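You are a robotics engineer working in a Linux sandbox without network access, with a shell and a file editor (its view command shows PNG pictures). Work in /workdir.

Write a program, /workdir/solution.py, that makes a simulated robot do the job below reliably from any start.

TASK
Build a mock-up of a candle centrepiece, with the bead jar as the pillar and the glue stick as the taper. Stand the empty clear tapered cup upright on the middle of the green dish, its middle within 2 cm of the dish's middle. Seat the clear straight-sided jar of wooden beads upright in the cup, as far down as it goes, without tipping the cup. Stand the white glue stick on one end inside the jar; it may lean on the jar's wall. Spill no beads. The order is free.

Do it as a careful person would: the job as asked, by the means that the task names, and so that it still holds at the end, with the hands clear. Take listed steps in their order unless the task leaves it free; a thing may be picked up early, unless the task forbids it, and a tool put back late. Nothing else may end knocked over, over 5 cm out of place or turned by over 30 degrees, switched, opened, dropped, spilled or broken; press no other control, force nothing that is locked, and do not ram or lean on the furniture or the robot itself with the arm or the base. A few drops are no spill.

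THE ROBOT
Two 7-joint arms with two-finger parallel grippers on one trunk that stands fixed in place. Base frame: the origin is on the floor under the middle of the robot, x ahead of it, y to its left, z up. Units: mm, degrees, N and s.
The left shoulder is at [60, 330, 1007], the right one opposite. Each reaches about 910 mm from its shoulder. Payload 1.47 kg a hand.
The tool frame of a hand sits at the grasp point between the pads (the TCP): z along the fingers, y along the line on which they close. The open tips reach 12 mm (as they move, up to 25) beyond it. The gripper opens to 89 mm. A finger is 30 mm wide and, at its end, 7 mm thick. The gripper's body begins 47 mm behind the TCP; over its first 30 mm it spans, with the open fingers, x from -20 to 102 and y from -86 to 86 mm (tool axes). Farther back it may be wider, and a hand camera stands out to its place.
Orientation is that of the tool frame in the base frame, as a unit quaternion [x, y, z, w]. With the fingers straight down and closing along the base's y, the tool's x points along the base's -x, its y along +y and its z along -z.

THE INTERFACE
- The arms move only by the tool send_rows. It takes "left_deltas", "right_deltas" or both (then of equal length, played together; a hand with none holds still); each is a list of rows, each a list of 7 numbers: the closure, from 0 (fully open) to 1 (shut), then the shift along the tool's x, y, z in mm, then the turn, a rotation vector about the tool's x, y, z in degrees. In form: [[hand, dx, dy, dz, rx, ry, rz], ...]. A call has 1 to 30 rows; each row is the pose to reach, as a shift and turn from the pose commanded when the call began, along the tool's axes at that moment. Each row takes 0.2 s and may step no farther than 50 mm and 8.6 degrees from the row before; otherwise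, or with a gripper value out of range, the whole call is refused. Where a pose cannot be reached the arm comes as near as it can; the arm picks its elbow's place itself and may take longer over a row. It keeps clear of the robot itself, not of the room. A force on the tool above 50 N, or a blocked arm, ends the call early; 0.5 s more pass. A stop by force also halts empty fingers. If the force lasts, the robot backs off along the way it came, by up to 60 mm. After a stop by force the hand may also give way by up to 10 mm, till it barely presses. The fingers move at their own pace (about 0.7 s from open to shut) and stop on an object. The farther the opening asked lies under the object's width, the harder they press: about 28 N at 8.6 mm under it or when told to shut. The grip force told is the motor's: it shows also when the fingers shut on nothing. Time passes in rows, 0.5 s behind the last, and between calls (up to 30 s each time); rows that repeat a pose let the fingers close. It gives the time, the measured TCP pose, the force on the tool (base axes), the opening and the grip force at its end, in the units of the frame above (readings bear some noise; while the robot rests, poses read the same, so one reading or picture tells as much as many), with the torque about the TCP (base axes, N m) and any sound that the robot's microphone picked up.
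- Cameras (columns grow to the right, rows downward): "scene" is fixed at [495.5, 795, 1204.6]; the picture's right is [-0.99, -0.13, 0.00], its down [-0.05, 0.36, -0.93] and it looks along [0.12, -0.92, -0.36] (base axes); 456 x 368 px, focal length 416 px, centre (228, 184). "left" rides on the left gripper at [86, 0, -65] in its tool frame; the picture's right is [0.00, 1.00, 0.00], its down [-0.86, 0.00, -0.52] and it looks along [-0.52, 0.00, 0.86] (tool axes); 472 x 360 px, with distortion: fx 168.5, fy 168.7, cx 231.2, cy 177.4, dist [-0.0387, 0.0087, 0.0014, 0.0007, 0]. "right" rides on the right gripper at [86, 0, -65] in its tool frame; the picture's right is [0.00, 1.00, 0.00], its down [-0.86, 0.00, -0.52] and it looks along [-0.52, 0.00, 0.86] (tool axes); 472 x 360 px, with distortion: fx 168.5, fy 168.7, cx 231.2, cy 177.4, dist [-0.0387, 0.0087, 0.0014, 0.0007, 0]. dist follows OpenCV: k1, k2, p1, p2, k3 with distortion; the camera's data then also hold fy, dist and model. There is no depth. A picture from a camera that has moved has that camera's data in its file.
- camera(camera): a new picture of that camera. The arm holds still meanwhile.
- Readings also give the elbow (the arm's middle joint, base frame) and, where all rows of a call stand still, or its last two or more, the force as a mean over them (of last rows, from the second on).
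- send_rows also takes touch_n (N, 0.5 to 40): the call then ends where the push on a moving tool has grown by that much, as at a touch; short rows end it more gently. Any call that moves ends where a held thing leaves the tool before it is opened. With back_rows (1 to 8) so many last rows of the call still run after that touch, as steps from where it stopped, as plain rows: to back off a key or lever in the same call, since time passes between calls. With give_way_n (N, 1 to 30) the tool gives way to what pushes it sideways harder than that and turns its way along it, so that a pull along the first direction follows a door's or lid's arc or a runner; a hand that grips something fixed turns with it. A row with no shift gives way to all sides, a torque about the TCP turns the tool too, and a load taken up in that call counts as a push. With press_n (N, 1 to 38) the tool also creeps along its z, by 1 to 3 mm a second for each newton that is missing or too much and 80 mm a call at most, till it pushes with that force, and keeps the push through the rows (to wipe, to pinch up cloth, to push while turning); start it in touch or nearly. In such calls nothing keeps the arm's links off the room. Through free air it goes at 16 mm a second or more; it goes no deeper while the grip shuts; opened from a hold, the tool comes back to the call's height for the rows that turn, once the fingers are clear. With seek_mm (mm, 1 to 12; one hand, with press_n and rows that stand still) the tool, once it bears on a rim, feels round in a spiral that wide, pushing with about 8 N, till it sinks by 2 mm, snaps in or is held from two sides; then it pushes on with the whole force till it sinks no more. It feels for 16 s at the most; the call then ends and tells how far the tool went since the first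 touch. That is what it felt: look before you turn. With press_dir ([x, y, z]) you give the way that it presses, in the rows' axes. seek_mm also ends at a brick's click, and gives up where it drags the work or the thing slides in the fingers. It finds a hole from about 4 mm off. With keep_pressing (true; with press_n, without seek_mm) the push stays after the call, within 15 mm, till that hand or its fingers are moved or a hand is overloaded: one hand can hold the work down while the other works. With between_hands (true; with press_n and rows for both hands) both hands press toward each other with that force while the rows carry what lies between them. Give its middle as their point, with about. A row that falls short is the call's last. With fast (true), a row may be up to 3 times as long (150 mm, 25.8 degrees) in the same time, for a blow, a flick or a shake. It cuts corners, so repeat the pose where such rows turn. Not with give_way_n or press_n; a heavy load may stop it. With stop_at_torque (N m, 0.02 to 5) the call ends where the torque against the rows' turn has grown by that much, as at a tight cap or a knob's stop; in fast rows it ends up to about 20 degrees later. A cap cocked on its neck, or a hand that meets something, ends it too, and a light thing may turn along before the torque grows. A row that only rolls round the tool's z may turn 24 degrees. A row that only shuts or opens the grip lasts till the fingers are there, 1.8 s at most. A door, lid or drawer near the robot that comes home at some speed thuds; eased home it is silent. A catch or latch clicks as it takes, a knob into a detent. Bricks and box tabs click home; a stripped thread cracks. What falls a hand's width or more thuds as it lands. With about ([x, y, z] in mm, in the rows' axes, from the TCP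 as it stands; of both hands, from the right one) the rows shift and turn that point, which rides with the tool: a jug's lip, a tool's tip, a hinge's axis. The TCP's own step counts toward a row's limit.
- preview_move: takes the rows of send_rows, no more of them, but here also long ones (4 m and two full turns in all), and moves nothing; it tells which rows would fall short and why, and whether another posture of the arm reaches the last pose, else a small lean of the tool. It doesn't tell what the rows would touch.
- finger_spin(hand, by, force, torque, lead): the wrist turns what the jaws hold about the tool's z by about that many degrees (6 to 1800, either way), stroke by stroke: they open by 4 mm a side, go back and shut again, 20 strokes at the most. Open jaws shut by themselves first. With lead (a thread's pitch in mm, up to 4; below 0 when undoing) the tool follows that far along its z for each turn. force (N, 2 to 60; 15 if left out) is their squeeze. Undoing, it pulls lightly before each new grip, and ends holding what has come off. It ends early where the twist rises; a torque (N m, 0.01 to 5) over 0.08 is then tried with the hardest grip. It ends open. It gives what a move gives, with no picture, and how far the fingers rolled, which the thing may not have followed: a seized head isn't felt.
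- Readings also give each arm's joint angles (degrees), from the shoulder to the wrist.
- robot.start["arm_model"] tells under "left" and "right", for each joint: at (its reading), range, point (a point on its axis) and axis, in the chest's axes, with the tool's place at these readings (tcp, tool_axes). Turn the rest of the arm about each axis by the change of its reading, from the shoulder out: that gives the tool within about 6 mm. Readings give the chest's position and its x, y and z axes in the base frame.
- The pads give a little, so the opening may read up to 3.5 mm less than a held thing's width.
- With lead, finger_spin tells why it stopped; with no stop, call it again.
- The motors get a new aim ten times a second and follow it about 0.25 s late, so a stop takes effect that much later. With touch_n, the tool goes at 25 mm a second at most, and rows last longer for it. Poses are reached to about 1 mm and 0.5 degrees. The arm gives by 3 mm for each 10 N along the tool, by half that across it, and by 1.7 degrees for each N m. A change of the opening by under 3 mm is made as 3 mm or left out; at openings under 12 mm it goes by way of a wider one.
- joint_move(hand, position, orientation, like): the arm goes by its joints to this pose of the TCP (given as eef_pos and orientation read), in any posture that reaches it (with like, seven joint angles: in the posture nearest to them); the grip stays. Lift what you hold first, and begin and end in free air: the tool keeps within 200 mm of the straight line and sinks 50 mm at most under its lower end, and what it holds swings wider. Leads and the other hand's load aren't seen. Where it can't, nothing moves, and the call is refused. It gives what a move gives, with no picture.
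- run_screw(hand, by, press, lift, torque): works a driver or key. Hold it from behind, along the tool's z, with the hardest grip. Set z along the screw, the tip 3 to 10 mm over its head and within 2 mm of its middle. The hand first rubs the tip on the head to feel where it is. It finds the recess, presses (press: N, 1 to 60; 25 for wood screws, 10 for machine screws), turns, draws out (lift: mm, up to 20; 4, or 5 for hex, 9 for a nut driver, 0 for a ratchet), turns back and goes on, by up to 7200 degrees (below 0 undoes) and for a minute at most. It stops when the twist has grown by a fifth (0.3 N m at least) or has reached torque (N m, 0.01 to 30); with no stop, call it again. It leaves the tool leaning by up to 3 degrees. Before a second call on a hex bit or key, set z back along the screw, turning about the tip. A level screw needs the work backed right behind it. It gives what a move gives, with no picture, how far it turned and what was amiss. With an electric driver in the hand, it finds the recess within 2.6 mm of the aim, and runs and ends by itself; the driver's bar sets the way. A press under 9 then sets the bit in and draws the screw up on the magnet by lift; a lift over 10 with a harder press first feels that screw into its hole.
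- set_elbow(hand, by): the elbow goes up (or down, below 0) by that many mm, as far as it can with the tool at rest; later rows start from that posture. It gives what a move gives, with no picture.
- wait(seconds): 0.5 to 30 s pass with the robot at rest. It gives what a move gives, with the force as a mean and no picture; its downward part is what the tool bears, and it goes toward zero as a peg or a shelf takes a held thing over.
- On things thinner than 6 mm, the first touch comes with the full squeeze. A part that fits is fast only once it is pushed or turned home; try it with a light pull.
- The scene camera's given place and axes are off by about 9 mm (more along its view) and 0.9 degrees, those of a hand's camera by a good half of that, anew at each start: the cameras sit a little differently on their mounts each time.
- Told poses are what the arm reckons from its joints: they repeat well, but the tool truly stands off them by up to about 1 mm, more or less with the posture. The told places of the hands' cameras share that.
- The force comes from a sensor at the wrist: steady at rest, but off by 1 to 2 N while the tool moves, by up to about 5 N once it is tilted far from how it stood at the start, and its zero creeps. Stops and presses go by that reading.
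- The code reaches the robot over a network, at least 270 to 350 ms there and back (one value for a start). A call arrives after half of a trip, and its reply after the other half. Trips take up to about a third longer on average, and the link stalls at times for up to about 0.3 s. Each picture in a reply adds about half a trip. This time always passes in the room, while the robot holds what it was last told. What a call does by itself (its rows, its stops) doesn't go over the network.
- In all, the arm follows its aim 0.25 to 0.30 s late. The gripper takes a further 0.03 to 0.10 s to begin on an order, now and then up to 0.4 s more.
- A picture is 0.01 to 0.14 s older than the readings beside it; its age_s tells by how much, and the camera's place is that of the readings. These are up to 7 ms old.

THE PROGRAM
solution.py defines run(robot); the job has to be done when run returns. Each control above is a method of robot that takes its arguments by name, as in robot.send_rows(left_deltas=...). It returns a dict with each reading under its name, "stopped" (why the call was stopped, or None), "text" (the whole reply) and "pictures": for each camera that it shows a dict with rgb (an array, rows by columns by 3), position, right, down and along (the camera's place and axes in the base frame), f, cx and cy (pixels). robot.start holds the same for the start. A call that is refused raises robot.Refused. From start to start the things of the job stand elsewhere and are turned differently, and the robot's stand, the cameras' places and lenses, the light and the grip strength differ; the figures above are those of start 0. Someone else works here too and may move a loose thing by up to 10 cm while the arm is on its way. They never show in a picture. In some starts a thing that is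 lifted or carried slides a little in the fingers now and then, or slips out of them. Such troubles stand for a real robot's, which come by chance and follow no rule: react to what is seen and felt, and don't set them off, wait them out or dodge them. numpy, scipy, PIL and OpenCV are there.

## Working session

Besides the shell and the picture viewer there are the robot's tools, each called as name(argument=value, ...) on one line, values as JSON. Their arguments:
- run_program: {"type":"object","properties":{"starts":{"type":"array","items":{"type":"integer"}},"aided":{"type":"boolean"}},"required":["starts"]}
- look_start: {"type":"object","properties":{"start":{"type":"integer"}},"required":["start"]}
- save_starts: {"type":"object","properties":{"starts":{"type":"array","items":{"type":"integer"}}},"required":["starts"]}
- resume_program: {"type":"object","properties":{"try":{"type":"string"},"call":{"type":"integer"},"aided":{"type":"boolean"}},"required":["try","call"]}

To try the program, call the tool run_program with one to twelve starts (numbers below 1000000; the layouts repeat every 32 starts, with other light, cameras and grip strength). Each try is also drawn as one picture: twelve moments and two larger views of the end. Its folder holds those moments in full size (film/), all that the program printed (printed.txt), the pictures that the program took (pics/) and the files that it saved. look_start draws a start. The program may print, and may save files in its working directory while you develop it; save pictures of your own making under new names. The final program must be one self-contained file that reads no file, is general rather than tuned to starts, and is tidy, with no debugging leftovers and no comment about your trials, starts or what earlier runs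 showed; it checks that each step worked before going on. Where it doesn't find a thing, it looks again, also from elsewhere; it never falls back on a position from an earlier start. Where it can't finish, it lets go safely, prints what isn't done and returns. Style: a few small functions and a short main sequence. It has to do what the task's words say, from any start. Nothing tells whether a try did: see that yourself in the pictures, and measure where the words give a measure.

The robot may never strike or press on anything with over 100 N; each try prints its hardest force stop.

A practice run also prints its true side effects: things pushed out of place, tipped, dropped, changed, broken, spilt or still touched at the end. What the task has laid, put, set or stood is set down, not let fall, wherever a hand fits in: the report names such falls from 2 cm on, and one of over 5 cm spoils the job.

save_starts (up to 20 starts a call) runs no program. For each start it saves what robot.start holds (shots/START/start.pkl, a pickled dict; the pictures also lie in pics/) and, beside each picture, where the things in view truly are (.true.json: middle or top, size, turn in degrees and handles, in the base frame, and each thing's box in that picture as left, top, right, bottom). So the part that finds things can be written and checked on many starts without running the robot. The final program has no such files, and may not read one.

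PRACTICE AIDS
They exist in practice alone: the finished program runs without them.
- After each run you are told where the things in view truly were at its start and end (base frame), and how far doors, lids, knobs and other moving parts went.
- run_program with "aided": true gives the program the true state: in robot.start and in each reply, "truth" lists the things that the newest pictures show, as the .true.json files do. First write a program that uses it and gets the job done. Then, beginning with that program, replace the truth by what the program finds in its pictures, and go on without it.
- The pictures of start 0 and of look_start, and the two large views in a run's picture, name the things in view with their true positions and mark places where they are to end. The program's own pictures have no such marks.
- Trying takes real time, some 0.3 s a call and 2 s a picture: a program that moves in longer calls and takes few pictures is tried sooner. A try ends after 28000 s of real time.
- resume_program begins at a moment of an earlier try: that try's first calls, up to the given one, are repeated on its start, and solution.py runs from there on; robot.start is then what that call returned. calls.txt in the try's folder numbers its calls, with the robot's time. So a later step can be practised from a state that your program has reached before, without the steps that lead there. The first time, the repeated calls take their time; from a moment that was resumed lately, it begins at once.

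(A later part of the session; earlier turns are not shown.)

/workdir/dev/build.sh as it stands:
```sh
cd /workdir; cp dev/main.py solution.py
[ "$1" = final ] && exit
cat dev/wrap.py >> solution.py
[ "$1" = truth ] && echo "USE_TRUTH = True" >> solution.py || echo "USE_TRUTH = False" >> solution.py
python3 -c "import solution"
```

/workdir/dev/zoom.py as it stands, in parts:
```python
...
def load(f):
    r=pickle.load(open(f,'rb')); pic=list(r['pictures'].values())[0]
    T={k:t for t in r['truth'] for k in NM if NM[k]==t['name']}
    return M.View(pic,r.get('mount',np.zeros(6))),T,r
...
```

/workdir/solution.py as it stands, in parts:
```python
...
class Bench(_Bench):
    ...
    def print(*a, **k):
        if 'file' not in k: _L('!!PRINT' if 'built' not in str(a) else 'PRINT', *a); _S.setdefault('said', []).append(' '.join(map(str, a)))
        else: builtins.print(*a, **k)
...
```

```bash
cd /workdir && sed -n 420,883p dev/main.py
```

```text
                return "stopped"
            (self.place, self.attitude), (self.tilt, self.roll, self.swing) = poses[-1], part[-1, 3:]
            missed = self.measured[0] - self.place
            twist = self.measured[1] * self.attitude.inv()
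            if np.linalg.norm(missed) > 5 or np.degrees(twist.magnitude()) > 3:
                self.settle()
                return "off course"
            self.place = self.place + missed / 4
            self.attitude = Rotation.from_rotvec(twist.as_rotvec() / 4) * self.attitude
        return None

    def move(self, place, tilt=None, roll=None, touch=None):
        """Go there, making up for a miss. With touch, stop at that force and tell whether it was felt."""
        end = np.r_[place, self.tilt if tilt is None else tilt, self.roll if roll is None else roll, self.swing_at(place)]
        for _ in range(5):
            fault = self.glide(end, touch)
            if fault != "off course":
                break
        if fault and not (touch and fault == "stopped"):
            raise Setback(f"the {self.side} arm did not get there ({fault})")
        return bool(fault)

    def settle(self):
        self.read(self.robot.wait(seconds=0.5))
        self.take_measured()

    def lift_to(self, z):
        if self.place[2] < z - 3:
            self.move(self.within_reach(self.place, z, self.tilt))

    def jaws(self, opening):
        self.asked, self.holding = opening, None
        self.send([np.zeros(6)])

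    def grip(self, name, width):
        self.jaws(width - 9)
        if abs(self.opening - width) > 3:
            raise Setback(f"the fingers did not shut on the {name}")
        self.holding = name

    def park(self):
        """Wait high at the side, with the elbow straight above the arm."""
        place = at(SHOULDER[self.side] + 420 * heading(12 * self.sign), TABLE + 300)
        self.lift_to(CLEAR)
        self.move(place, 25, 0)
        try:
            self.read(self.robot.joint_move(
                hand=self.side, position=place.tolist(), orientation=self.aimed(place, 25, 0).as_quat().tolist(),
                like=[-12, -30, 0, 135, 0, 50, 0]))
            self.take_measured()
        except self.robot.Refused:
            pass

    def look(self):
        """The exposure wavers, so a washed-out picture is taken again and the best one is kept."""
        views = []
        while len(views) < 4 and all(view.washed_out > 0.05 for view in views):
            views.append(View(self.robot.camera(camera=self.side)["pictures"][self.side], self.mount))
        return min(views, key=lambda view: view.washed_out)


# ---------------------------------------------------------------- the job

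class Bench:
    """The two hands, where the things were last seen, and where the table is bare."""

    def __init__(self, robot):
        self.hands = [Hand(robot, side) for side in SHOULDER]
        self.active = self.hands[0]
        self.missing = STEPS[0]
        self.seen = {}
        self.grid = square(np.array([700.0, 0.0]), 500, 5.0)
        self.bare = np.zeros(self.grid.shape[:2], bool)

    def use(self, hand):
        if hand is not self.active:
            self.active.park()
        self.active = hand
        return hand

    def nearest(self, *places):
        return min(self.hands, key=lambda hand: hand.stretch(*places))

    def place(self, name):
        return self.seen[name].place

    def note(self, name, xy):
        self.seen[name] = Sighting(np.array(xy[:2]), 0, 0)

    def on_dish(self, name):
        return name != "dish" and name in self.seen and apart(self.place(name), self.place("dish")) < 35


def get_ready(bench):
    """Fit each camera's mount, then note the bare table and where the things stand."""
    for hand in bench.hands:
        hand.park()
    for hand in bench.hands:
        bench.use(hand)
        for y in (200, 100, 300):
            hand.move(at((720, y * hand.sign), CLEAR + 30), SLANT, 0)
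            hand.settle()
            mount = fit_mount(hand.look(), hand)
            if mount is not None:
                hand.mount = mount
                break
        else:
            raise Stuck(f"the {hand.side} camera does not show its fingers")
        for y in (260, 60):
            survey(bench, hand, (600, y * hand.sign), ("dish", "cup", "jar", "stick"))


def survey(bench, hand, xy, names):
    """Look over the table from high up and keep the best sighting of each thing."""
    bench.use(hand).lift_to(CLEAR)
    hand.move(at(xy, CLEAR + 30), SLANT, 0)
    view = hand.look()
    in_front = view.pixels(np.dstack([bench.grid, np.full(bench.bare.shape, TABLE)]))[..., 1] < 270
    bench.bare |= in_front & bare_table(view.top(bench.grid, TABLE), 5.0)
    for name in names:
        ahead, reach = (0, REACH_DOWN + 110) if name == "stick" else (70, REACH + 30)
        sighting = find(view, name, view.place[:2] + ahead * hand.outward(view.place), 210 + ahead)
        if not sighting or bench.nearest(sighting.place).stretch(sighting.place) > reach:
            continue
        if name not in bench.seen or sighting.score > bench.seen[name].score:
            bench.seen[name] = sighting


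def look_over(hand, xy, z=CLEAR, short=45):
    """A picture from above a place, with the TCP somewhat short of it."""
    goal = hand.within_reach(xy - short * hand.outward(xy), z, SLANT)
    if apart(hand.place, goal) > 40:
        hand.lift_to(CLEAR)
    hand.move(goal, SLANT, 0)
    return hand.look()


def follow(bench, name, hand):
    """Look again where a thing was last seen, till it shows twice in one place. Return that view, or None."""
    looks = list(STICK_LOOKS if name == "stick" else ROUND_LOOKS)
    for _ in range(len(looks) + 4):
        last = bench.place(name)
        viewer = hand or bench.active
        if viewer.stretch(last) > REACH + 30:
            viewer = bench.nearest(last)
        view = look_over(bench.use(viewer), last, *looks[0])
        sighting = find(view, name, last, 140)
        if sighting:
            bench.seen[name] = sighting
            if apart(sighting.place, last) < 12:
                return view
        elif not (looks := looks[1:]):
            break
    del bench.seen[name]
    return None


def locate(bench, name, hand=None):
    """See a thing from above and return the view. If it is not where it was, search the table for it."""
    lookouts = [(x, y) for x in (660, 600, 720, 540) for y in (-360, -240, -120, -10, 120, 240, 360)]
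    if name in bench.seen:
        lookouts.sort(key=lambda xy: apart(xy, bench.place(name)))
    for xy in lookouts:
        if name not in bench.seen:
            survey(bench, bench.nearest(xy), xy, [name])
        if name in bench.seen and (view := follow(bench, name, hand)):
            return view
    raise Stuck(f"the {name} was not found")


def free_spot(bench, hand, name, reach):
    """Bare table that both hands reach, as far as may be from the other things."""
    survey(bench, hand, (620, 20 * hand.sign), [])
    room = cv2.distanceTransform(bench.bare.astype(np.uint8), cv2.DIST_L2, 3) * 5.0
    stretch = np.max([np.linalg.norm(bench.grid - shoulder, axis=2) for shoulder in SHOULDER.values()], axis=0)
    others = np.min([np.linalg.norm(bench.grid - s.place, axis=2) for n, s in bench.seen.items() if n != name], axis=0)
    worth = np.minimum(others, 200) + 1.5 * np.minimum(room, 100) - 0.1 * stretch
    worth[(stretch > reach) | (room < 40) | (others < 125)] = -np.inf
    if not np.isfinite(worth.max()):
        raise Stuck(f"there is no free spot to pass the {name} on")
    return bench.grid[np.unravel_index(worth.argmax(), worth.shape)]


def foot_height(bench, name):
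    return IN_DISH if bench.on_dish(name) else TABLE


def pick_round(bench, hand, name):
    """Take the cup or the jar by its top, after a last look from close by."""
    shape, foot = ROUND[name], foot_height(bench, name)
    kind, within = ("cup on dish", 12) if name == "cup" and bench.on_dish(name) else (name, 110)
    for _ in range(4):
        last = bench.place(name)
        sighting = find(look_over(hand, last, foot + shape.grasp_height + 45), kind, last, within)
        if not sighting:
            raise Setback(f"the {name} is no longer there")
        bench.seen[name] = sighting
        if hand.stretch(sighting.place) > REACH + 15:
            raise Setback(f"the {name} has moved out of reach")
        if apart(sighting.place, last) < 4:
            break
    else:
        raise Setback(f"the {name} keeps moving")
    if hand.move(at(sighting.place, foot + shape.grasp_height), touch=4):
        raise Setback(f"the fingers met something on the way to the {name}")
    hand.grip(name, shape.width)


def carry(bench, hand, xy):
    """Carry low over the table, and higher only where the other tall thing is in the way."""
    name = hand.holding
    other = bench.seen.get("jar" if name == "cup" else "cup")
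    way = np.linspace(hand.place[:2], xy, 50)
    blocked = other is not None and np.linalg.norm(way - other.place, axis=1).min() < 110
    hand.lift_to(TABLE + (118 if blocked else 48) + ROUND[name].grasp_height)
    hand.move(at(xy, hand.place[2]))


def set_down(bench, hand, foot, slack=22):
    """Lower the held round thing till it bears. Let go only if that is at the right height, and tell."""
    name = hand.holding
    level = foot + ROUND[name].grasp_height
    if not hand.move(at(hand.place, level - 15), touch=4) or hand.place[2] > level + slack:
        return False
    bench.note(name, hand.place)
    hand.jaws(OPEN)
    hand.move(hand.place - 60 * hand.attitude.apply(UP))
    return True


def cup_onto_dish(bench, hand):
    """Hold the cup over the dish, see the dish through it, and set it down on the middle."""
    for _ in range(3):
        dish = bench.place("dish")
        carry(bench, hand, dish)
        sighting = find(hand.look(), "dish", dish, 120)
        if not sighting or hand.stretch(sighting.place) > REACH + 15:
            break
        bench.seen["dish"] = sighting
        if apart(sighting.place, dish) < 4 and set_down(bench, hand, IN_DISH, 18):
            return
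    raise Setback("the cup could not be set on the dish")


def jar_into_cup(bench, hand):
    """Halt short of the dish to see that it has stayed, then lower the jar into the cup,
    allowing for how the jar hangs in the fingers."""
    beads = bead_template(hand.look(), hand)
    cup, dish = bench.place("cup"), bench.place("dish")
    over = IN_DISH + ROUND["cup"].height + 25 + ROUND["jar"].grasp_height
    carry(bench, hand, cup + (hand.place[:2] - cup) * min(150 / apart(hand.place, cup), 1))
    hand.lift_to(over)
    sighting = find(hand.look(), "dish", dish, 110)
    if sighting and apart(sighting.place, dish) > 15:
        raise Setback("the dish has moved")
    for shift in ((0, 0), (0, 0), (-3, 0), (3, 0), (0, 3), (0, -3)):
        hand.move(at(cup, over))
        ahead, sunk, lean = jar_in_hand(hand.look(), hand, beads)
        if abs(lean) > 3:
            hand.move(hand.place, hand.tilt - lean)
            ahead, sunk, lean = jar_in_hand(hand.look(), hand, beads)
        hand.move(at(cup + shift - ahead * heading(hand.yaw()), over + sunk - 12))
        if set_down(bench, hand, IN_CUP + sunk, 14):
            return
        hand.lift_to(over)
    raise Setback("the jar did not go down into the cup")


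def bring_round(bench, name, goal, finish):
    """Take the cup or the jar to its goal, or to where the other hand can go on with it."""
    if name not in bench.seen:
        locate(bench, name)
    hand = bench.nearest(bench.place(name), bench.place(goal))
    spot = None
    if hand.stretch(bench.place(name), bench.place(goal)) > REACH:
        hand = bench.nearest(bench.place(name))
        if hand is bench.nearest(bench.place(goal)):
            raise Stuck(f"the {name} or the {goal} is out of reach")
        spot = free_spot(bench, hand, name, REACH - 50)
    if not bench.on_dish(name):
        locate(bench, name, hand)
    if hand.stretch(bench.place(name)) > REACH + 15:
        return
    pick_round(bench, bench.use(hand), name)
    if spot is None:
        finish(bench, hand)
    else:
        carry(bench, hand, spot)
        if not set_down(bench, hand, TABLE):
            raise Setback(f"the {name} did not come to rest on the table")
    hand.park()


def end_grasp(bench, hand):
    """The grasp from straight above at the better end of the stick, so that it hangs down once the hand is level."""
    stick, choices = bench.seen["stick"], []
    for yaw in (stick.yaw, stick.yaw + 180):
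        xy = stick.place + heading(yaw) * STICK_TO_TCP
        roll = wrap(hand.bearing(xy) - yaw)
        crowded = max(0, 130 - min(apart(xy + d * heading(yaw), bench.place("jar")) for d in (0, 40, 80)))
        cost = 3 * max(hand.stretch(xy), REACH_DOWN - 20) + 0.2 * abs(roll) + 3 * crowded + 500 * (abs(roll) > 165)
        choices.append((cost, Grasp(xy, 0, roll)))
    return min(choices, key=lambda choice: choice[0])[1]


def far_grasp(bench, hand):
    """A leaning grasp, which reaches farther but serves only to lay the stick down nearer."""
    stick = bench.seen["stick"]
    xy = min((stick.place + end * heading(stick.yaw) for end in (-25, 25)), key=hand.stretch)
    tilt = max(hand.stretch(xy) - REACH_DOWN, 0) / 4 + 1
    if tilt > 22:
        raise Stuck("the stick lies out of reach")
    xy = xy - STICK_GRIP[2] * np.sin(np.radians(tilt)) * hand.outward(xy)
    return Grasp(xy, tilt, (hand.bearing(xy) - stick.yaw + 90) % 180 - 90)


def pick_stick(hand, grasp):
    """Feel for the table astride the lying stick, pinch the stick and lift it."""
    hand.move(hand.within_reach(grasp.place, CLEAR, grasp.tilt), grasp.tilt, grasp.roll)
    hand.jaws(34 - grasp.tilt / 3)
    hand.move(at(grasp.place, TABLE + 45))
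    if not hand.move(at(grasp.place, TABLE + 14), touch=3) or hand.place[2] > TABLE + 29 + grasp.tilt / 4:
        raise Setback("the fingers did not come down on the table")
    hand.move(at(grasp.place, hand.place[2] + 1.5 - grasp.tilt / 5))
    hand.grip("stick", STICK_WIDTH)
    hand.taken = grasp
    hand.lift_to(TABLE + 80)


def lay_stick(bench, hand, grasp):
    hand.move(hand.within_reach(grasp.place, hand.place[2], grasp.tilt), grasp.tilt, grasp.roll)
    hand.move(at(grasp.place, TABLE + 26 + grasp.tilt / 5), touch=12)
    bench.note("stick", hand.place - hand.attitude.apply([STICK_TO_TCP, 0, 0]))
    hand.jaws(34 - grasp.tilt / 3)
    hand.lift_to(TABLE + 70)
    hand.jaws(OPEN)


def stand_stick(bench, hand):
    """Turn the stick upright, lower it into the middle of the jar and push it down among the beads."""
    jar = bench.place("jar")
    rim = IN_CUP + ROUND["jar"].height
    over = rim + STICK_LENGTH + 30
    if apart(hand.place, jar) > 200:
        halt = jar + 160 * (hand.place[:2] - jar) / apart(hand.place, jar) + (50, 0)
        halt -= hand.outward(halt) * max(hand.stretch(halt) - REACH + 30, 0)
        hand.move(at(halt, TABLE + 145), SLANT, 0)
    hand.lift_to(over)
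    hand.move(at(jar - 10 * hand.outward(jar), over), 62, 0)
    droop = stick_droop(hand.look(), hand)
    if droop > 32:
        hand.move(at(jar - 40 * hand.outward(jar), over))
        droop = stick_droop(hand.look(), hand, 22)
    if droop > 55:
        raise Setback("the stick has swung too far in the fingers")
    grip = hand.aimed(at(jar, over), 90 - droop, 0).apply(STICK_GRIP)
    hand.move(at(jar - grip[:2], over), 90 - droop)
    level = rim + FINGER_HALF + 5 - 25 * np.sin(np.radians(max(droop, 0)))
    hand.move(at(hand.place, level), touch=4)
    if hand.place[2] > level + 25:
        raise Setback("the stick met something above the beads")
    bench.note("stick", jar)
    hand.jaws(45)
    hand.lift_to(over)
    hand.jaws(OPEN)


def bring_stick(bench):
    """Take the stick to the jar, or to where a hand can go on with it."""
    def able(hand):
        return hand.stretch(end_grasp(bench, hand).place) <= REACH_DOWN

    locate(bench, "stick")
    stick, jar = bench.place("stick"), bench.place("jar")
    hand = min(filter(able, bench.hands), key=lambda hand: hand.stretch(jar), default=bench.nearest(stick))
    direct = able(hand) and hand.stretch(jar) <= REACH + 10
    spot = None if direct else free_spot(bench, hand, "stick", REACH_DOWN)
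    if hand is not bench.active or not direct:
        locate(bench, "stick", hand)
    if apart(bench.place("stick"), stick) > 10:
        return
    grasp = end_grasp(bench, hand) if direct or able(hand) else far_grasp(bench, hand)
    pick_stick(hand, grasp)
    if direct:
        stand_stick(bench, hand)
    elif grasp.tilt:
        lay_stick(bench, hand, grasp._replace(place=spot))
    else:
        xy = spot + (0, STICK_TO_TCP * hand.sign)
        lay_stick(bench, hand, Grasp(xy, 0, hand.bearing(xy) - 90 * hand.sign))


def inspect(bench):
    """Look at the dish and return the name of the first thing that it still lacks."""
    view = locate(bench, "dish")
    dish = bench.place("dish")
    jar = find(view, "jar in cup", dish, 30)
    if jar:
        bench.seen["jar"] = bench.seen["cup"] = jar
        if apart(jar.place, dish) > 20:
            raise Stuck("the cup with the jar stands off the dish's middle")
        return None if bench.on_dish("stick") and stick_in_jar(view, jar.place) else "stick"
    if not bench.on_dish("cup"):
        return "cup"
    cup = find(look_over(bench.active, dish, CLEAR, 110), "cup on dish", bench.place("cup"), 25)
    if not cup:
        del bench.seen["cup"]
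        return "cup"
    bench.seen["cup"] = cup
    return "jar" if apart(cup.place, dish) < 12 else "cup"


def clear_hand(bench):
    """Set down what the hand still holds, where it was taken if that can be done, and open the hand up high."""
    hand = bench.active
    for _ in range(3):
        with suppress(Setback):
            if hand.holding == "stick":
                hand.lift_to(CLEAR + 55)
                lay_stick(bench, hand, hand.taken)
            elif hand.holding:
                carry(bench, hand, bench.place(hand.holding))
                set_down(bench, hand, foot_height(bench, hand.holding), 40)
    if hand.holding:
        hand.move(at(hand.place, TABLE + 25), touch=4)
    if hand.lost:
        bench.note(hand.lost, hand.place)
        hand.lost = None
    if hand.asked < OPEN:
        hand.jaws(min(hand.opening + 15, OPEN))
        hand.lift_to(CLEAR)
        hand.jaws(OPEN)


def build(bench):
    """Do the next missing step till none is left."""
    get_ready(bench)
    for _ in range(20):
        try:
            clear_hand(bench)
            bench.missing = inspect(bench)
            if bench.missing == "cup":
                bring_round(bench, "cup", "dish", cup_onto_dish)
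            elif bench.missing == "jar":
                bring_round(bench, "jar", "cup", jar_into_cup)
            elif bench.missing == "stick":
                bring_stick(bench)
            else:
                return
        except Setback as setback:
            print(f"Trying again: {setback}.")
    raise Stuck("too many tries")


def run(robot):
    bench = Bench(robot)
    try:
        build(bench)
        print("The centrepiece is built.")
    except (Setback, Stuck, robot.Refused) as reason:
        print(f"Stopping: {reason}. Not in place: {', '.join(STEPS[STEPS.index(bench.missing):])}.")
    with suppress(Setback, robot.Refused):
        clear_hand(bench)
        bench.active.park()
```

```bash
cd /workdir && cat dev/wrap.py; cat dev/ev.sh; ls runs | tail -30; ls
```

```text
# ======== development wrapper ========
import pickle as _pk, sys as _sys, traceback as _tb
_N = {'rinsing cup': 'cup', 'bead jar': 'jar', 'green dish': 'dish', 'glue stick': 'stick'}
_S = dict(T={}, n=0, t=0, rel=None, calls=0)
_log = None
def _L(*a):
    print('%6.1f' % _S['t'], *a, file=_log); _log.flush()
def _where():
    f = _sys._getframe(2); out = []
    while f:
        n = f.f_code.co_name
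        if n not in ('run', '_run', 'call', '<genexpr>', 'glide', 'send', 'look', '<module>') and f.f_code.co_filename == _where.__code__.co_filename: out.append(n)
        f = f.f_back
    return out
class _Proxy:
    def __init__(s, r): s.r = r; s.start = r.start; s.Refused = r.Refused; s.note(r.start, '')
    def note(s, rep, w):
        held = [h.holding for h in _S.get('hands', []) if h.holding]
        _S['fresh'] = {_N[t['name']] for t in rep.get('truth') or [] if t['name'] in _N}
        for t in rep.get('truth') or []:
            k = _N.get(t['name'])
            if not k: continue
            o = _S['T'].get(k)
            if o and k not in held and not (k == 'stick' and o['centre'][2] > 840 and t['centre'][2] > 840) and np.linalg.norm(np.subtract(o['centre'], t['centre'])) > 3.5:
                _L('!!MOVED', k, o['centre'], '->', t['centre'], 'tilt', t['tilt'], 'yaw', o['yaw'], t['yaw'], w)
            _S['T'][k] = t
    def __getattr__(s, name):
        def call(**kw):
            w = _where(); _S['calls'] += 1
            try: rep = getattr(s.r, name)(**kw)
            except s.r.Refused as e: _L('!!REFUSED', name, e, w); raise
            _S['t'] = rep.get('t', _S['t']); s.note(rep, '/'.join(w[:3]))
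            if name == 'camera':
                c = kw['camera']; h = [h for h in _S['hands'] if h.side == c][0]; _S['n'] += 1
                nm = '%02d_%s_%s' % (_S['n'], c[0], '.'.join(x for x in w[:3][::-1] if x != 'look_over'))
                _pk.dump(dict(pictures={c: dict(rep['pictures'][c])}, truth=rep.get('truth') or [], arm=(h.measured[0], h.measured[1].as_quat(), h.opening), cmd=(h.place, h.attitude.as_quat()), mount=h.mount, holding=h.holding), open(nm + '.pkl', 'wb'))
                _L('#%d' % _S['calls'], 'pic', nm)
            else:
                c = kw.get('hand') or ('left' if 'left_deltas' in kw else 'right' if 'right_deltas' in kw else None)
                if c:
                    h = [h for h in _S['hands'] if h.side == c][0]; p = np.array(rep[c + '_eef_pos']); x = '!!FORCE ' if np.hypot(*rep[c + '_contact_force'][:2]) > 7 else ''
                    if h.holding in _S['fresh']:
                        t = _S['T'][h.holding]; rel = Rotation.from_quat(rep[c + '_orientation']).inv().apply(t['centre'] - p)
                        x += 'rel %s tilt %s' % (rel.round(1), t['tilt'])
                        if _S['rel'] is not None and np.linalg.norm(rel - _S['rel']) > 2.5: x += ' !!SLID %s %s' % (h.holding, (rel - _S['rel']).round(1)); _S['rel'] = rel
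                        if _S['rel'] is None: _S['rel'] = rel
                    elif not h.holding: _S['rel'] = None
                    _L('#%d' % _S['calls'], c[0], '/'.join(w[:3]), p, 'o', rep[c + '_opening'], 'F', rep[c + '_contact_force'], 'q', np.round(rep[c + '_joint angles']).astype(int), (rep['stopped'] or '')[:70], x)
            return rep
        return call
_find, _run, _Bench = find, run, Bench
def find(view, kind, near, within):
    s = _find(view, kind, near, within); name = kind.split()[0]; t = _S['T'].get(name); foot = FINDERS[kind][1]
    msg = 'find %s w%d: %s' % (kind, within, s and (s.place.round(1).tolist(), s.yaw, round(float(s.score), 2)))
    if t:
        c = np.array(t['centre']); there = apart(c, near) <= within and name in _S['fresh'] and (abs(t['foot_top_z'][0] - foot) < 12)
        if s: msg += ' err %s' % (s.place - c[:2]).round(1) + ((' wrong' if apart(s.place, c) > 20 else '') if within > 150 else ' !!WRONG' if apart(s.place, c) > (7 if name == 'stick' else 4) else '')
        elif there: msg += ' !!MISSED' if within <= 150 else ' missed'
    _L('   ', msg); return s
_jih = jar_in_hand
def jar_in_hand(view, hand, beads):
    r = _jih(view, hand, beads); t = _S['T'].get('jar')
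    if t:
        c = np.array(t['centre']); out = (c[:2] - hand.measured[0][:2]) @ heading(hand.yaw()); sunk = hand.measured[0][2] - 42.5 - c[2]
        _L('    inhand', np.round(r, 1), 'true out %.1f sunk %.1f tilt %d' % (out, sunk, t['tilt']), '!!WRONG' if abs(abs(r[2]) - t['tilt']) > 3.5 or abs(r[0] - out - 24 * np.sin(np.radians(r[2]))) > 2.5 else '')
    return r
_droop, _inj = stick_droop, stick_in_jar
def stick_droop(view, hand, about=0):
    d = _droop(view, hand, about); t = _S['T'].get('stick')
    if t:
        v = hand.measured[1].inv().apply(t['centre'] - hand.measured[0]) - STICK_GRIP; true = np.degrees(np.arctan2(v[2], -v[0]))
        _L('    droop', d, 'true %.1f len %.1f' % (true, np.hypot(v[0], v[2])), '!!WRONG' if abs(d - min(true, 35 + about)) > 6 else '')
    return d
def stick_in_jar(view, jar):
    d = _inj(view, jar); t = _S['T'].get('stick'); true = bool(t and apart(t['centre'], jar) < 40 and t['centre'][2] > 830)
    _L('    in jar', d, '!!WRONG' if d != true else '')
    return d
_glide = Hand.glide
def _g(self, end, touch):
    r = _glide(self, end, touch)
    if r == 'off course': _L('!!OFF', (self.measured[0] - end[:3]).round(1), end.round(0))
    return r
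_g.__name__ = 'glide'; _g.__code__ = _g.__code__.replace(co_name='glide'); Hand.glide = _g
class Bench(_Bench):
    def __init__(s, r): _Bench.__init__(s, r); _S['hands'] = s.hands
def run(robot):
    global _log, print
    _log = open('log.txt', 'w'); np.set_printoptions(suppress=True)
    import builtins
    def print(*a, **k):
        if 'file' not in k: _L('!!PRINT' if 'built' not in str(a) else 'PRINT', *a); _S.setdefault('said', []).append(' '.join(map(str, a)))
        else: builtins.print(*a, **k)
    try: _run(_Proxy(robot))
    except Exception: _L('!!CRASH', _tb.format_exc()); builtins.print('CRASH')
    _L('END', {k: (t['centre'], t['tilt'], t['foot_top_z']) for k, t in _S['T'].items()}, [h.mount.round(1).tolist() for h in _S['hands']])
    builtins.print(_S.get('said', [''])[-1])
for d in "$@"; do echo "== $d"; grep -e '!!' -e END $d/log.txt | sed -e 's/\.0\([],]\)/\1/g' -e 's/ o [0-9.]* F .* q \[[^]]*\]//' | cut -c1-${W:-200} | tail -${N:-14}; done
010_start17
010_start18
010_start19
010_start20
011_start14
011_start20
012_start11
012_start12
012_start13
012_start14
013_start14
013_start20
014_start14
014_start18
014_start21
014_start22
014_start23
014_start24
014_start25
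014_start26
014_start27
014_start28
014_start30
014_start31
015_start27
016_start27
017_start27
017_start59
018_start26
019_start26
dev
pics
runs
shots
solution.py
start0
```

```bash
cd /workdir && bash dev/build.sh dev && tail -3 solution.py && python3 - <<'E'
import json,glob
for s in range(32):
    f=glob.glob(f'shots/{s}/pics/*scene*.true.json')
    d=json.load(open(f[0]))
    th=d if isinstance(d,list) else d.get('things',d)
    o={t['name']:t.get('centre') for t in th if t['name'] in ('rinsing cup','bead jar','green dish','glue stick')}
    print(s,{k.split()[-1]:[round(x) for x in v[:2]] for k,v in o.items()})
E
```

```text
    _L('END', {k: (t['centre'], t['tilt'], t['foot_top_z']) for k, t in _S['T'].items()}, [h.mount.round(1).tolist() for h in _S['hands']])
    builtins.print(_S.get('said', [''])[-1])
USE_TRUTH = False
0 {'cup': [755, -150], 'dish': [683, 239], 'jar': [737, -289], 'stick': [630, -200]}
1 {'cup': [683, -75], 'dish': [776, 236], 'jar': [870, -329], 'stick': [680, -200]}
2 {'cup': [655, 2], 'dish': [686, 205], 'jar': [721, -144], 'stick': [630, -200]}
3 {'cup': [725, -25], 'dish': [590, 267], 'jar': [578, 19], 'stick': [580, -200]}
4 {'cup': [678, 81], 'dish': [637, 241], 'jar': [800, -354], 'stick': [630, -200]}
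5 {'cup': [757, -25], 'dish': [669, 187], 'jar': [632, -25], 'stick': [630, -200]}
6 {'cup': [712, 45], 'dish': [729, 330], 'jar': [621, -69], 'stick': [630, -200]}
7 {'cup': [726, 37], 'dish': [678, 191], 'jar': [798, -312], 'stick': [680, -150]}
8 {'cup': [721, 43], 'dish': [689, 259], 'jar': [828, -176], 'stick': [680, -150]}
9 {'cup': [715, -22], 'dish': [696, 166], 'jar': [754, -345], 'stick': [580, -200]}
10 {'cup': [770, -71], 'dish': [723, 161], 'jar': [817, -282], 'stick': [680, -250]}
11 {'cup': [565, -35], 'dish': [580, 394], 'jar': [701, -82], 'stick': [580, -200]}
12 {'cup': [723, 107], 'dish': [681, 287], 'jar': [805, -127], 'stick': [630, -150]}
13 {'cup': [715, -17], 'dish': [739, 279], 'jar': [723, -185], 'stick': [630, -200]}
14 {'cup': [621, 55], 'dish': [691, 206], 'jar': [767, -273], 'stick': [630, -200]}
15 {'cup': [684, 4], 'dish': [700, 208], 'jar': [768, -351], 'stick': [630, -250]}
16 {'cup': [691, -35], 'dish': [724, 183], 'jar': [860, -337], 'stick': [680, -200]}
17 {'cup': [699, -16], 'dish': [697, 201], 'jar': [717, -178], 'stick': [630, -200]}
18 {'cup': [771, 63], 'dish': [674, 314], 'jar': [811, -108], 'stick': [680, -200]}
19 {'cup': [661, -28], 'dish': [695, 268], 'jar': [806, -197], 'stick': [680, -150]}
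20 {'cup': [632, 79], 'dish': [608, 356], 'jar': [725, -80], 'stick': [580, -150]}
21 {'cup': [704, 28], 'dish': [731, 197], 'jar': [781, -370], 'stick': [630, -200]}
22 {'cup': [673, 27], 'dish': [684, 233], 'jar': [698, -196], 'stick': [630, -200]}
23 {'cup': [763, -64], 'dish': [737, 161], 'jar': [694, -264], 'stick': [630, -200]}
24 {'cup': [837, -118], 'dish': [750, 70], 'jar': [800, -319], 'stick': [680, -150]}
25 {'cup': [679, -13], 'dish': [706, 261], 'jar': [772, -330], 'stick': [630, -200]}
26 {'cup': [722, -56], 'dish': [689, 198], 'jar': [601, 52], 'stick': [630, -150]}
27 {'cup': [626, 21], 'dish': [626, 317], 'jar': [623, -364], 'stick': [580, -200]}
28 {'cup': [770, -112], 'dish': [702, 133], 'jar': [669, -374], 'stick': [680, -250]}
29 {'cup': [764, -159], 'dish': [748, 317], 'jar': [685, -13], 'stick': [680, -200]}
30 {'cup': [785, 21], 'dish': [680, 265], 'jar': [868, -117], 'stick': [680, -200]}
31 {'cup': [742, 198], 'dish': [712, 330], 'jar': [751, -344], 'stick': [630, -200]}
```

run_program(starts=[27,59,11,20,18,12,30,3,4,31,29,1], aided=true)

```text
start 27: the program ran to its end; ended at 335 s after 201 calls; force stops 0; side effects: none; picture: runs/020_start27/film.png
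truly, at the start (base frame, mm): rinsing cup middle [626.0, 21.0, 805.0], turned 55.0 degrees; green dish middle [626.0, 317.0, 773.0], turned -80.0 degrees; bead jar middle [623.0, -364.0, 803.0], turned -90.0 degrees; glue stick middle [580.0, -200.0, 765.0], turned 0.0 degrees
truly, at the end (base frame, mm): rinsing cup middle [627.0, 316.0, 809.0], turned 93.0 degrees; green dish middle [626.0, 317.0, 773.0], turned -80.0 degrees; bead jar middle [627.0, 316.0, 843.0], turned -30.0 degrees; glue stick middle [638.0, 320.0, 857.0], turned -30.0 degrees
The centrepiece is built.

start 59: the program ran to its end; ended at 1272 s after 485 calls; force stops 0; side effects: none; picture: runs/020_start59/film.png
truly, at the start (base frame, mm): rinsing cup middle [626.0, 21.0, 805.0], turned 55.0 degrees; green dish middle [626.0, 317.0, 773.0], turned -80.0 degrees; bead jar middle [623.0, -364.0, 803.0], turned -90.0 degrees; glue stick middle [580.0, -200.0, 765.0], turned 0.0 degrees
truly, at the end (base frame, mm): rinsing cup middle [627.0, 316.0, 809.0], turned 77.0 degrees; green dish middle [626.0, 317.0, 773.0], turned -80.0 degrees; bead jar middle [627.0, 316.0, 843.0], turned 5.0 degrees; glue stick middle [699.0, 115.0, 765.0], turned 131.0 degrees
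Stopping: too many tries. Not in place: stick.

start 11: the program ran to its end; ended at 244 s after 123 calls; force stops 0; side effects: none; picture: runs/020_start11/film.png
truly, at the start (base frame, mm): rinsing cup middle [565.0, -35.0, 805.0], turned -171.0 degrees; green dish middle [580.0, 394.0, 773.0], turned -167.0 degrees; bead jar middle [701.0, -82.0, 803.0], turned 132.0 degrees; glue stick middle [580.0, -200.0, 765.0], turned 0.0 degrees
truly, at the end (base frame, mm): rinsing cup middle [582.0, 396.0, 809.0], turned -128.0 degrees; green dish middle [580.0, 394.0, 773.0], turned -167.0 degrees; bead jar middle [582.0, 396.0, 843.0], turned 145.0 degrees; glue stick middle [568.0, 404.0, 859.0], turned -11.0 degrees
The centrepiece is built.

start 20: the program ran to its end; ended at 220 s after 97 calls; force stops 0; side effects: none; picture: runs/020_start20/film.png
truly, at the start (base frame, mm): rinsing cup middle [632.0, 79.0, 805.0], turned -85.0 degrees; green dish middle [608.0, 356.0, 773.0], turned -20.0 degrees; bead jar middle [725.0, -80.0, 803.0], turned 71.0 degrees; glue stick middle [580.0, -150.0, 765.0], turned 0.0 degrees
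truly, at the end (base frame, mm): rinsing cup middle [610.0, 357.0, 809.0], turned -64.0 degrees; green dish middle [608.0, 356.0, 773.0], turned -20.0 degrees; bead jar middle [610.0, 357.0, 843.0], turned 81.0 degrees; glue stick middle [598.0, 369.0, 859.0], turned -14.0 degrees
The centrepiece is built.

start 18: the program ran to its end; ended at 315 s after 143 calls; force stops 0; side effects: none; picture: runs/020_start18/film.png
truly, at the start (base frame, mm): rinsing cup middle [771.0, 63.0, 805.0], turned -17.0 degrees; green dish middle [674.0, 314.0, 773.0], turned -173.0 degrees; bead jar middle [811.0, -108.0, 803.0], turned -24.0 degrees; glue stick middle [680.0, -200.0, 765.0], turned 0.0 degrees
truly, at the end (base frame, mm): rinsing cup middle [677.0, 315.0, 809.0], turned 2.0 degrees; green dish middle [674.0, 314.0, 773.0], turned -173.0 degrees; bead jar middle [677.0, 315.0, 843.0], turned -14.0 degrees; glue stick middle [664.0, 324.0, 858.0], turned 24.0 degrees
The centrepiece is built.

start 12: the program ran to its end; ended at 372 s after 169 calls; force stops 0; side effects: none; picture: runs/020_start12/film.png
truly, at the start (base frame, mm): rinsing cup middle [723.0, 107.0, 805.0], turned 2.0 degrees; green dish middle [681.0, 287.0, 773.0], turned -108.0 degrees; bead jar middle [805.0, -127.0, 803.0], turned 79.0 degrees; glue stick middle [630.0, -150.0, 765.0], turned 0.0 degrees
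truly, at the end (base frame, mm): rinsing cup middle [682.0, 288.0, 809.0], turned 17.0 degrees; green dish middle [681.0, 287.0, 773.0], turned -108.0 degrees; bead jar middle [681.0, 288.0, 842.0], turned 99.0 degrees; glue stick middle [688.0, 274.0, 858.0], turned 40.0 degrees
The centrepiece is built.

start 30: the program ran to its end; ended at 276 s after 127 calls; force stops 0; side effects: none; picture: runs/020_start30/film.png
truly, at the start (base frame, mm): rinsing cup middle [785.0, 21.0, 805.0], turned -177.0 degrees; green dish middle [680.0, 265.0, 773.0], turned 79.0 degrees; bead jar middle [868.0, -117.0, 803.0], turned 141.0 degrees; glue stick middle [680.0, -200.0, 765.0], turned 0.0 degrees
truly, at the end (base frame, mm): rinsing cup middle [684.0, 261.0, 809.0], turned -160.0 degrees; green dish middle [680.0, 265.0, 773.0], turned 79.0 degrees; bead jar middle [680.0, 263.0, 842.0], turned 149.0 degrees; glue stick middle [665.0, 254.0, 857.0], turned 19.0 degrees
The centrepiece is built.

start 3: the program ran to its end; ended at 234 s after 107 calls; force stops 0; side effects: none; picture: runs/020_start3/film.png
truly, at the start (base frame, mm): rinsing cup middle [725.0, -25.0, 805.0], turned -177.0 degrees; green dish middle [590.0, 267.0, 773.0], turned -76.0 degrees; bead jar middle [578.0, 19.0, 803.0], turned 33.0 degrees; glue stick middle [580.0, -200.0, 765.0], turned 0.0 degrees
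truly, at the end (base frame, mm): rinsing cup middle [594.0, 270.0, 809.0], turned -157.0 degrees; green dish middle [590.0, 267.0, 773.0], turned -76.0 degrees; bead jar middle [594.0, 270.0, 844.0], turned 10.0 degrees; glue stick middle [584.0, 279.0, 859.0], turned -5.0 degrees
The centrepiece is built.

start 4: the program ran to its end; ended at 215 s after 95 calls; force stops 0; side effects: none; picture: runs/020_start4/film.png
truly, at the start (base frame, mm): rinsing cup middle [678.0, 81.0, 805.0], turned 17.0 degrees; green dish middle [637.0, 241.0, 773.0], turned 77.0 degrees; bead jar middle [800.0, -354.0, 803.0], turned -158.0 degrees; glue stick middle [630.0, -200.0, 765.0], turned 0.0 degrees
truly, at the end (base frame, mm): rinsing cup middle [639.0, 243.0, 809.0], turned 30.0 degrees; green dish middle [637.0, 241.0, 773.0], turned 77.0 degrees; bead jar middle [638.0, 242.0, 843.0], turned -109.0 degrees; glue stick middle [631.0, 224.0, 860.0], turned 33.0 degrees
The centrepiece is built.

start 31: the program ran to its end; ended at 457 s after 297 calls; force stops 0; side effects: none; picture: runs/020_start31/film.png
truly, at the start (base frame, mm): rinsing cup middle [742.0, 198.0, 805.0], turned 66.0 degrees; green dish middle [712.0, 330.0, 773.0], turned 3.0 degrees; bead jar middle [751.0, -344.0, 803.0], turned -168.0 degrees; glue stick middle [630.0, -200.0, 765.0], turned 0.0 degrees
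truly, at the end (base frame, mm): rinsing cup middle [712.0, 330.0, 809.0], turned 77.0 degrees; green dish middle [712.0, 330.0, 773.0], turned 3.0 degrees; bead jar middle [712.0, 330.0, 843.0], turned -120.0 degrees; glue stick middle [583.0, -265.0, 766.0], turned 180.0 degrees
truly, parts that move: glue gun switch slides from 0 (shut) to 10 (open) mm: 0 at the start, 0 to 0 on the way, 0 at the end; glue gun trigger slides from 0 (shut) to 14 (open) mm: -0 at the start, -0 to -0 on the way, -0 at the end
Stopping: the stick was not found. Not in place: stick.

start 29: the program ran to its end; ended at 312 s after 148 calls; force stops 0; side effects: none; picture: runs/020_start29/film.png
truly, at the start (base frame, mm): rinsing cup middle [764.0, -159.0, 805.0], turned 81.0 degrees; green dish middle [748.0, 317.0, 773.0], turned 46.0 degrees; bead jar middle [685.0, -13.0, 803.0], turned -79.0 degrees; glue stick middle [680.0, -200.0, 765.0], turned 0.0 degrees
truly, at the end (base frame, mm): rinsing cup middle [750.0, 319.0, 809.0], turned 129.0 degrees; green dish middle [748.0, 317.0, 773.0], turned 46.0 degrees; bead jar middle [750.0, 319.0, 844.0], turned -64.0 degrees; glue stick middle [766.0, 315.0, 858.0], turned 15.0 degrees
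The centrepiece is built.

start 1: the program ran to its end; ended at 332 s after 153 calls; force stops 0; side effects: none; picture: runs/020_start1/film.png
truly, at the start (base frame, mm): rinsing cup middle [683.0, -75.0, 805.0], turned -84.0 degrees; green dish middle [776.0, 236.0, 773.0], turned 24.0 degrees; bead jar middle [870.0, -329.0, 803.0], turned -4.0 degrees; glue stick middle [680.0, -200.0, 765.0], turned 0.0 degrees
truly, at the end (base frame, mm): rinsing cup middle [777.0, 238.0, 809.0], turned -59.0 degrees; green dish middle [776.0, 236.0, 773.0], turned 24.0 degrees; bead jar middle [777.0, 239.0, 842.0], turned 39.0 degrees; glue stick middle [764.0, 229.0, 858.0], turned 25.0 degrees
The centrepiece is built.
```

```bash
cd /workdir && N=40 W=220 bash dev/ev.sh runs/020_start59 runs/020_start31
```

```text
== runs/020_start59
 561.3     droop 35.0 true -2.0 len 40.5 !!WRONG
 563.2     droop 57.0 true -2.6 len 41.3 !!WRONG
 563.2 !!PRINT Trying again: the stick has swung too far in the fingers.
 623.4 !!MOVED stick [696, 109, 765] -> [693, 111, 766] tilt 91 yaw -54.0 -52.0 jaws/grip/pick_stick
 640.0     droop 35.0 true -2.7 len 37.1 !!WRONG
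 641.7     droop 57.0 true -1.9 len 37.0 !!WRONG
 641.7 !!PRINT Trying again: the stick has swung too far in the fingers.
 719.0     droop 35.0 true -1.1 len 38.9 !!WRONG
 720.8     droop 57.0 true -1.3 len 39.3 !!WRONG
 720.8 !!PRINT Trying again: the stick has swung too far in the fingers.
 777.7 !!MOVED stick [694, 114, 765] -> [691, 116, 765] tilt 90 yaw -51.0 -50.0 jaws/grip/pick_stick
 779.2 !!PRINT Trying again: the stick slipped out of the fingers.
 834.5     droop 35.0 true -2.5 len 38.9 !!WRONG
 836.4     droop 57.0 true -0.8 len 38.7 !!WRONG
 836.4 !!PRINT Trying again: the stick has swung too far in the fingers.
 897.5 !!MOVED stick [704, 104, 766] -> [701, 108, 767] tilt 91 yaw 130.0 129.0 jaws/grip/pick_stick
 914.2     droop 35.0 true -1.2 len 39.4 !!WRONG
 916.0     droop 57.0 true -0.8 len 39.2 !!WRONG
 916.0 !!PRINT Trying again: the stick has swung too far in the fingers.
 992.9     droop 35.0 true -0.9 len 40.6 !!WRONG
 994.7     droop 57.0 true 0.3 len 39.9 !!WRONG
 994.7 !!PRINT Trying again: the stick has swung too far in the fingers.
1055.3 !!MOVED stick [702, 108, 765] -> [700, 111, 766] tilt 91 yaw 128.0 127.0 jaws/grip/pick_stick
1066.5 #416 l move/stand_stick/bring_stick [701.5 158.9 904.7]  rel [-48.6   0.9  21.7] tilt 42 !!SLID stick [-0.6  1.2  2.6]
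1071.7     droop 35.0 true 0.8 len 44.4 !!WRONG
1073.5     droop 57.0 true 0.2 len 44.4 !!WRONG
1073.5 !!PRINT Trying again: the stick has swung too far in the fingers.
1084.9 #423 l move/lay_stick/clear_hand [ 662.7   82.7 1014. ]  rel [-47.7  -0.7  24.9] tilt 82 !!SLID stick [ 0.9 -1.5  3.2]
1095.0 #424 l move/lay_stick/clear_hand [662.6  81.6 786.6]  rel [-47.7  -0.3  19.7] tilt 88 !!SLID stick [-0.1  0.3 -5.2]
1152.1     droop 35.0 true 0.7 len 38.9 !!WRONG
1154.0     droop 57.0 true 1.0 len 39.5 !!WRONG
1154.0 !!PRINT Trying again: the stick has swung too far in the fingers.
1214.0 !!MOVED stick [700, 112, 766] -> [698, 115, 766] tilt 91 yaw 129.0 131.0 jaws/grip/pick_stick
1220.6 #469 l move/stand_stick/bring_stick [684.6 123.8 872.6]  rel [-42.8   0.8  22.5] tilt 73 !!SLID stick [0.  0.7 2.8]
1230.7     droop 35.0 true 3.2 len 39.3 !!WRONG
1232.5     droop 57.0 true 3.0 len 38.9 !!WRONG
1232.5 !!PRINT Trying again: the stick has swung too far in the fingers.
1232.5 !!PRINT Stopping: too many tries. Not in place: stick.
1254.0 #478 l move/lay_stick/clear_hand [666.4  86.4 787.5]  rel [-43.1   0.1  20. ] tilt 87 !!SLID stick [-0.3 -0.7 -2.4]
1271.4 END {'cup': ([627, 316, 809], 0, [764, 854]), 'dish': ([626, 317, 773], 0, [760, 785]), 'jar': ([627, 316, 843], 0, [800, 885]), 'stick': ([699, 115, 765], 90, [759, 772])} [[9.3, 2.3, 5.9, -0.2, 0.5, 0], [-3.8, 2
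== runs/020_start31
 228.9 !!MOVED stick [630, -200, 765] -> [595, -252, 766] tilt 90 yaw 0.0 180.0 move/pick_stick/bring_stick
 230.9 !!MOVED stick [595, -252, 766] -> [583, -265, 766] tilt 90 yaw 180.0 180.0 move/pick_stick/bring_stick
 233.4 !!PRINT Trying again: the fingers did not shut on the stick.
 255.0     find stick w140: None !!MISSED
 259.2     find stick w140: None !!MISSED
 262.0     find stick w140: None !!MISSED
 450.1 !!PRINT Stopping: the stick was not found. Not in place: stick.
 456.5 END {'cup': ([712, 330, 809], 0, [764, 854]), 'dish': ([712, 330, 773], 0, [760, 785]), 'jar': ([712, 330, 843], 0, [800, 886]), 'stick': ([583, -265, 766], 90, [758, 773])} [[3, -3.6, 9.5, 0.1, 0.1, -0.6], [-1.6,
```

```bash
cd /workdir && N=8 W=170 bash dev/ev.sh runs/020_start{27,11,20,18,12,30,3,4,29,1} | grep -v END
```

```text
== runs/020_start27
  83.7 !!MOVED cup [591, -46, 805] -> [581, -65, 805] tilt 0 yaw 56.0 56.0 look_over/pick_round/bring_round
  83.7     find cup w110: None !!MISSED
  83.7 !!PRINT Trying again: the cup is no longer there.
  95.3     find cup w140: None !!MISSED
  98.8     find cup w140: None !!MISSED
 246.2     find dish w110: None !!MISSED
 295.2 !!MOVED stick [580, -200, 765] -> [576, -200, 766] tilt 90 yaw 0.0 -1.0 jaws/grip/pick_stick
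== runs/020_start11
 131.0     find dish w110: None !!MISSED
 163.0     find stick w140: ([577.9, -181.4], 89, 0.9) err [-2.1 18.6] !!WRONG
 172.6     find stick w140: ([577.9, -183.4], 90, 0.91) err [-2.1 16.6] !!WRONG
== runs/020_start20
  77.2 !!MOVED cup [632, 79, 805] -> [703, 81, 805] tilt 0 yaw -85.0 -88.0 move/look_over/pick_round
 129.1     find dish w110: None !!MISSED
 145.9 !!OFF [ 93.4 -40.2 -98.2] [ 471.  417. 1060.   25.    0.    0.]
== runs/020_start18
 160.7     find dish w110: None !!MISSED
 221.0 !!MOVED stick [680, -200, 765] -> [676, -201, 766] tilt 89 yaw 0.0 -2.0 jaws/grip/pick_stick
== runs/020_start12
 170.6     find dish w110: None !!MISSED
 295.5 !!PRINT Trying again: the stick slipped out of the fingers.
== runs/020_start30
 183.1     find dish w110: None !!MISSED
 191.9 #91 l move/set_down/jar_into_cup [679.8 265.5 892.4] stopped in row 5 (left hand): the force on the tool changed by as much rel [-35.6   0.2  34.2] tilt 5 !!SLID j
 261.7 !!MOVED cup [681, 264, 809] -> [684, 261, 809] tilt 0 yaw -160.0 -160.0 jaws/stand_stick/bring_stick
 261.7 !!MOVED jar [678, 266, 842] -> [680, 263, 842] tilt 6 yaw 149.0 149.0 jaws/stand_stick/bring_stick
== runs/020_start3
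 124.9 #54 l move/carry/jar_into_cup [584.1 121.1 893.6] stopped in row 6 (left hand): the held thing left the tool; the comman rel [-64.1  -1.3  64. ] tilt 0 !!SLID jar 
 124.9 !!PRINT Trying again: the jar slipped out of the fingers.
 150.2     find dish w110: None !!MISSED
== runs/020_start4
 127.3 #56 r move/carry/jar_into_cup [676.8  97.9 892. ]  rel [-34.4   0.2  34.9] tilt 4 !!SLID jar [-4.6 -0.8  3.9]
 132.8 #60 r move/jar_into_cup/bring_round [637.7 243.8 962.9]  rel [-37.6   0.5  37.2] tilt 6 !!SLID jar [-3.2  0.3  2.4]
 134.5     inhand [ -3.   16.  -10.6] true out -4.5 sunk 10.9 tilt 1 !!WRONG
== runs/020_start29
  98.4 #42 r move/set_down/bring_round [720.4 120.2 835.8] stopped in row 7 (right hand): the force on the tool changed by as muc rel [-23.6  -0.9  18.6] tilt 1 !!SLID cu
 128.1 #59 l move/carry/cup_onto_dish [747.  317.6 882.1]  rel [-16.4  -0.6  19.1] tilt 4 !!SLID cup [ 4.8 -1.1 -2.4]
 277.6 !!MOVED stick [685, 4, 765] -> [681, 4, 766] tilt 90 yaw -180.0 -179.0 jaws/grip/pick_stick
== runs/020_start1
```

```bash
cd /workdir && cat dev/zoom.py dev/mont.py; ls runs/020_start59/*.pkl | sed 's/.*\///' | head -40 | tr '\n' ' '; echo; ls runs/020_start31/*.pkl | sed 's/.*\///' | head -40| tr '\n' ' '
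```

```text
import sys,pickle,numpy as np,cv2
sys.path.insert(0,'dev'); import main as M
NM={'cup':'rinsing cup','jar':'bead jar','dish':'green dish','stick':'glue stick'}
def load(f):
    r=pickle.load(open(f,'rb')); pic=list(r['pictures'].values())[0]
    T={k:t for t in r['truth'] for k in NM if NM[k]==t['name']}
    return M.View(pic,r.get('mount',np.zeros(6))),T,r
def tile(out,ims,cols):
    while len(ims)%cols: ims.append(ims[0]*0)
    cv2.imwrite(out,np.vstack([np.hstack(ims[i:i+cols]) for i in range(0,len(ims),cols)])[...,::-1])
if __name__=='__main__':
    out,cols,name,half,sc=sys.argv[1],int(sys.argv[2]),sys.argv[3],int(sys.argv[4]),float(sys.argv[5]); ims=[]
    for f in sys.argv[6:]:
        v,T,r=load(f)
        if name not in T: continue
        u=v.pixels(np.array(T[name]['centre'],float))
        im=cv2.getRectSubPix(v.picture['rgb'],(2*half,2*half),(float(u[0]),float(u[1])))
        im=cv2.resize(im,None,fx=sc,fy=sc,interpolation=cv2.INTER_CUBIC)
        cv2.putText(im,f.split('/')[-2][2:]+'/'+f.split('/')[-1][:2],(3,12),0,.45,(255,0,0),1); ims.append(im)
    tile(out,ims,cols)
import sys,pickle,numpy as np,cv2
def load(f):
    r=pickle.load(open(f,'rb')); return list(r['pictures'].values())[0],r
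if __name__=='__main__':
    out,cols,sc=sys.argv[1],int(sys.argv[2]),float(sys.argv[3]); ims=[]
    for f in sys.argv[4:]:
        im=load(f)[0]['rgb'] if f.endswith('pkl') else cv2.imread(f)[...,::-1]
        c=np.zeros((368,472,3),np.uint8); c[:im.shape[0],:im.shape[1]]=im
        c=cv2.resize(c,None,fx=sc,fy=sc,interpolation=cv2.INTER_CUBIC)
        cv2.putText(c,f.split('/')[-1][:-4],(5,15),0,.5,(255,0,0),1); ims.append(c)
    while len(ims)%cols: ims.append(ims[0]*0)
    cv2.imwrite(out,np.vstack([np.hstack(ims[i:i+cols]) for i in range(0,len(ims),cols)])[...,::-1])
01_l_build.get_ready.pkl 02_l_build.get_ready.survey.pkl 03_l_build.get_ready.survey.pkl 04_r_build.get_ready.pkl 05_r_build.get_ready.survey.pkl 06_r_build.get_ready.survey.pkl 07_r_locate.follow.pkl 08_l_locate.follow.pkl 09_l_bring_round.pick_round.pkl 10_l_locate.follow.pkl 11_l_locate.follow.pkl 12_l_bring_round.pick_round.pkl 13_l_bring_round.pick_round.pkl 14_l_build.bring_round.cup_onto_dish.pkl 15_l_locate.follow.pkl 16_l_build.inspect.pkl 17_r_bring_round.free_spot.survey.pkl 18_r_locate.follow.pkl 19_r_bring_round.pick_round.pkl 20_r_locate.follow.pkl 21_r_build.inspect.pkl 22_r_bring_round.free_spot.survey.pkl 23_r_locate.follow.pkl 24_r_bring_round.pick_round.pkl 25_r_locate.follow.pkl 26_r_build.inspect.pkl 27_r_bring_round.free_spot.survey.pkl 28_r_locate.follow.pkl 29_r_bring_round.pick_round.pkl 30_r_locate.follow.pkl 31_r_build.inspect.pkl 32_l_locate.follow.pkl 33_l_bring_round.pick_round.pkl 34_l_build.bring_round.jar_into_cup.pkl 35_l_build.bring_round.jar_into_cup.pkl 36_l_build.bring_round.jar_into_cup.pkl 37_l_locate.follow.pkl 38_l_locate.follow.pkl 39_l_build.bring_stick.stand_stick.pkl 40_l_build.bring_stick.stand_stick.pkl 
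01_l_build.get_ready.pkl 02_l_build.get_ready.survey.pkl 03_l_build.get_ready.survey.pkl 04_l_build.get_ready.survey.pkl 05_l_build.get_ready.survey.pkl 06_l_build.get_ready.survey.pkl 07_r_build.get_ready.pkl 08_r_build.get_ready.pkl 09_r_build.get_ready.pkl 100_r_bring_stick.locate.survey.pkl 101_r_bring_stick.locate.survey.pkl 102_r_bring_stick.locate.survey.pkl 103_r_bring_stick.locate.survey.pkl 104_r_bring_stick.locate.survey.pkl 105_r_bring_stick.locate.survey.pkl 106_r_bring_stick.locate.survey.pkl 107_r_bring_stick.locate.survey.pkl 108_r_bring_stick.locate.survey.pkl 109_r_bring_stick.locate.survey.pkl 10_r_build.get_ready.pkl 110_r_bring_stick.locate.survey.pkl 111_r_bring_stick.locate.survey.pkl 112_r_bring_stick.locate.survey.pkl 113_r_bring_stick.locate.survey.pkl 114_r_bring_stick.locate.survey.pkl 115_r_bring_stick.locate.survey.pkl 116_r_bring_stick.locate.survey.pkl 117_r_bring_stick.locate.survey.pkl 118_r_bring_stick.locate.survey.pkl 119_r_locate.follow.pkl 11_r_build.get_ready.survey.pkl 120_r_locate.follow.pkl 121_r_locate.follow.pkl 122_r_locate.follow.pkl 123_r_locate.follow.pkl 124_r_locate.follow.pkl 125_r_locate.follow.pkl 126_r_locate.follow.pkl 127_r_locate.follow.pkl 128_r_locate.follow.pkl 
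```

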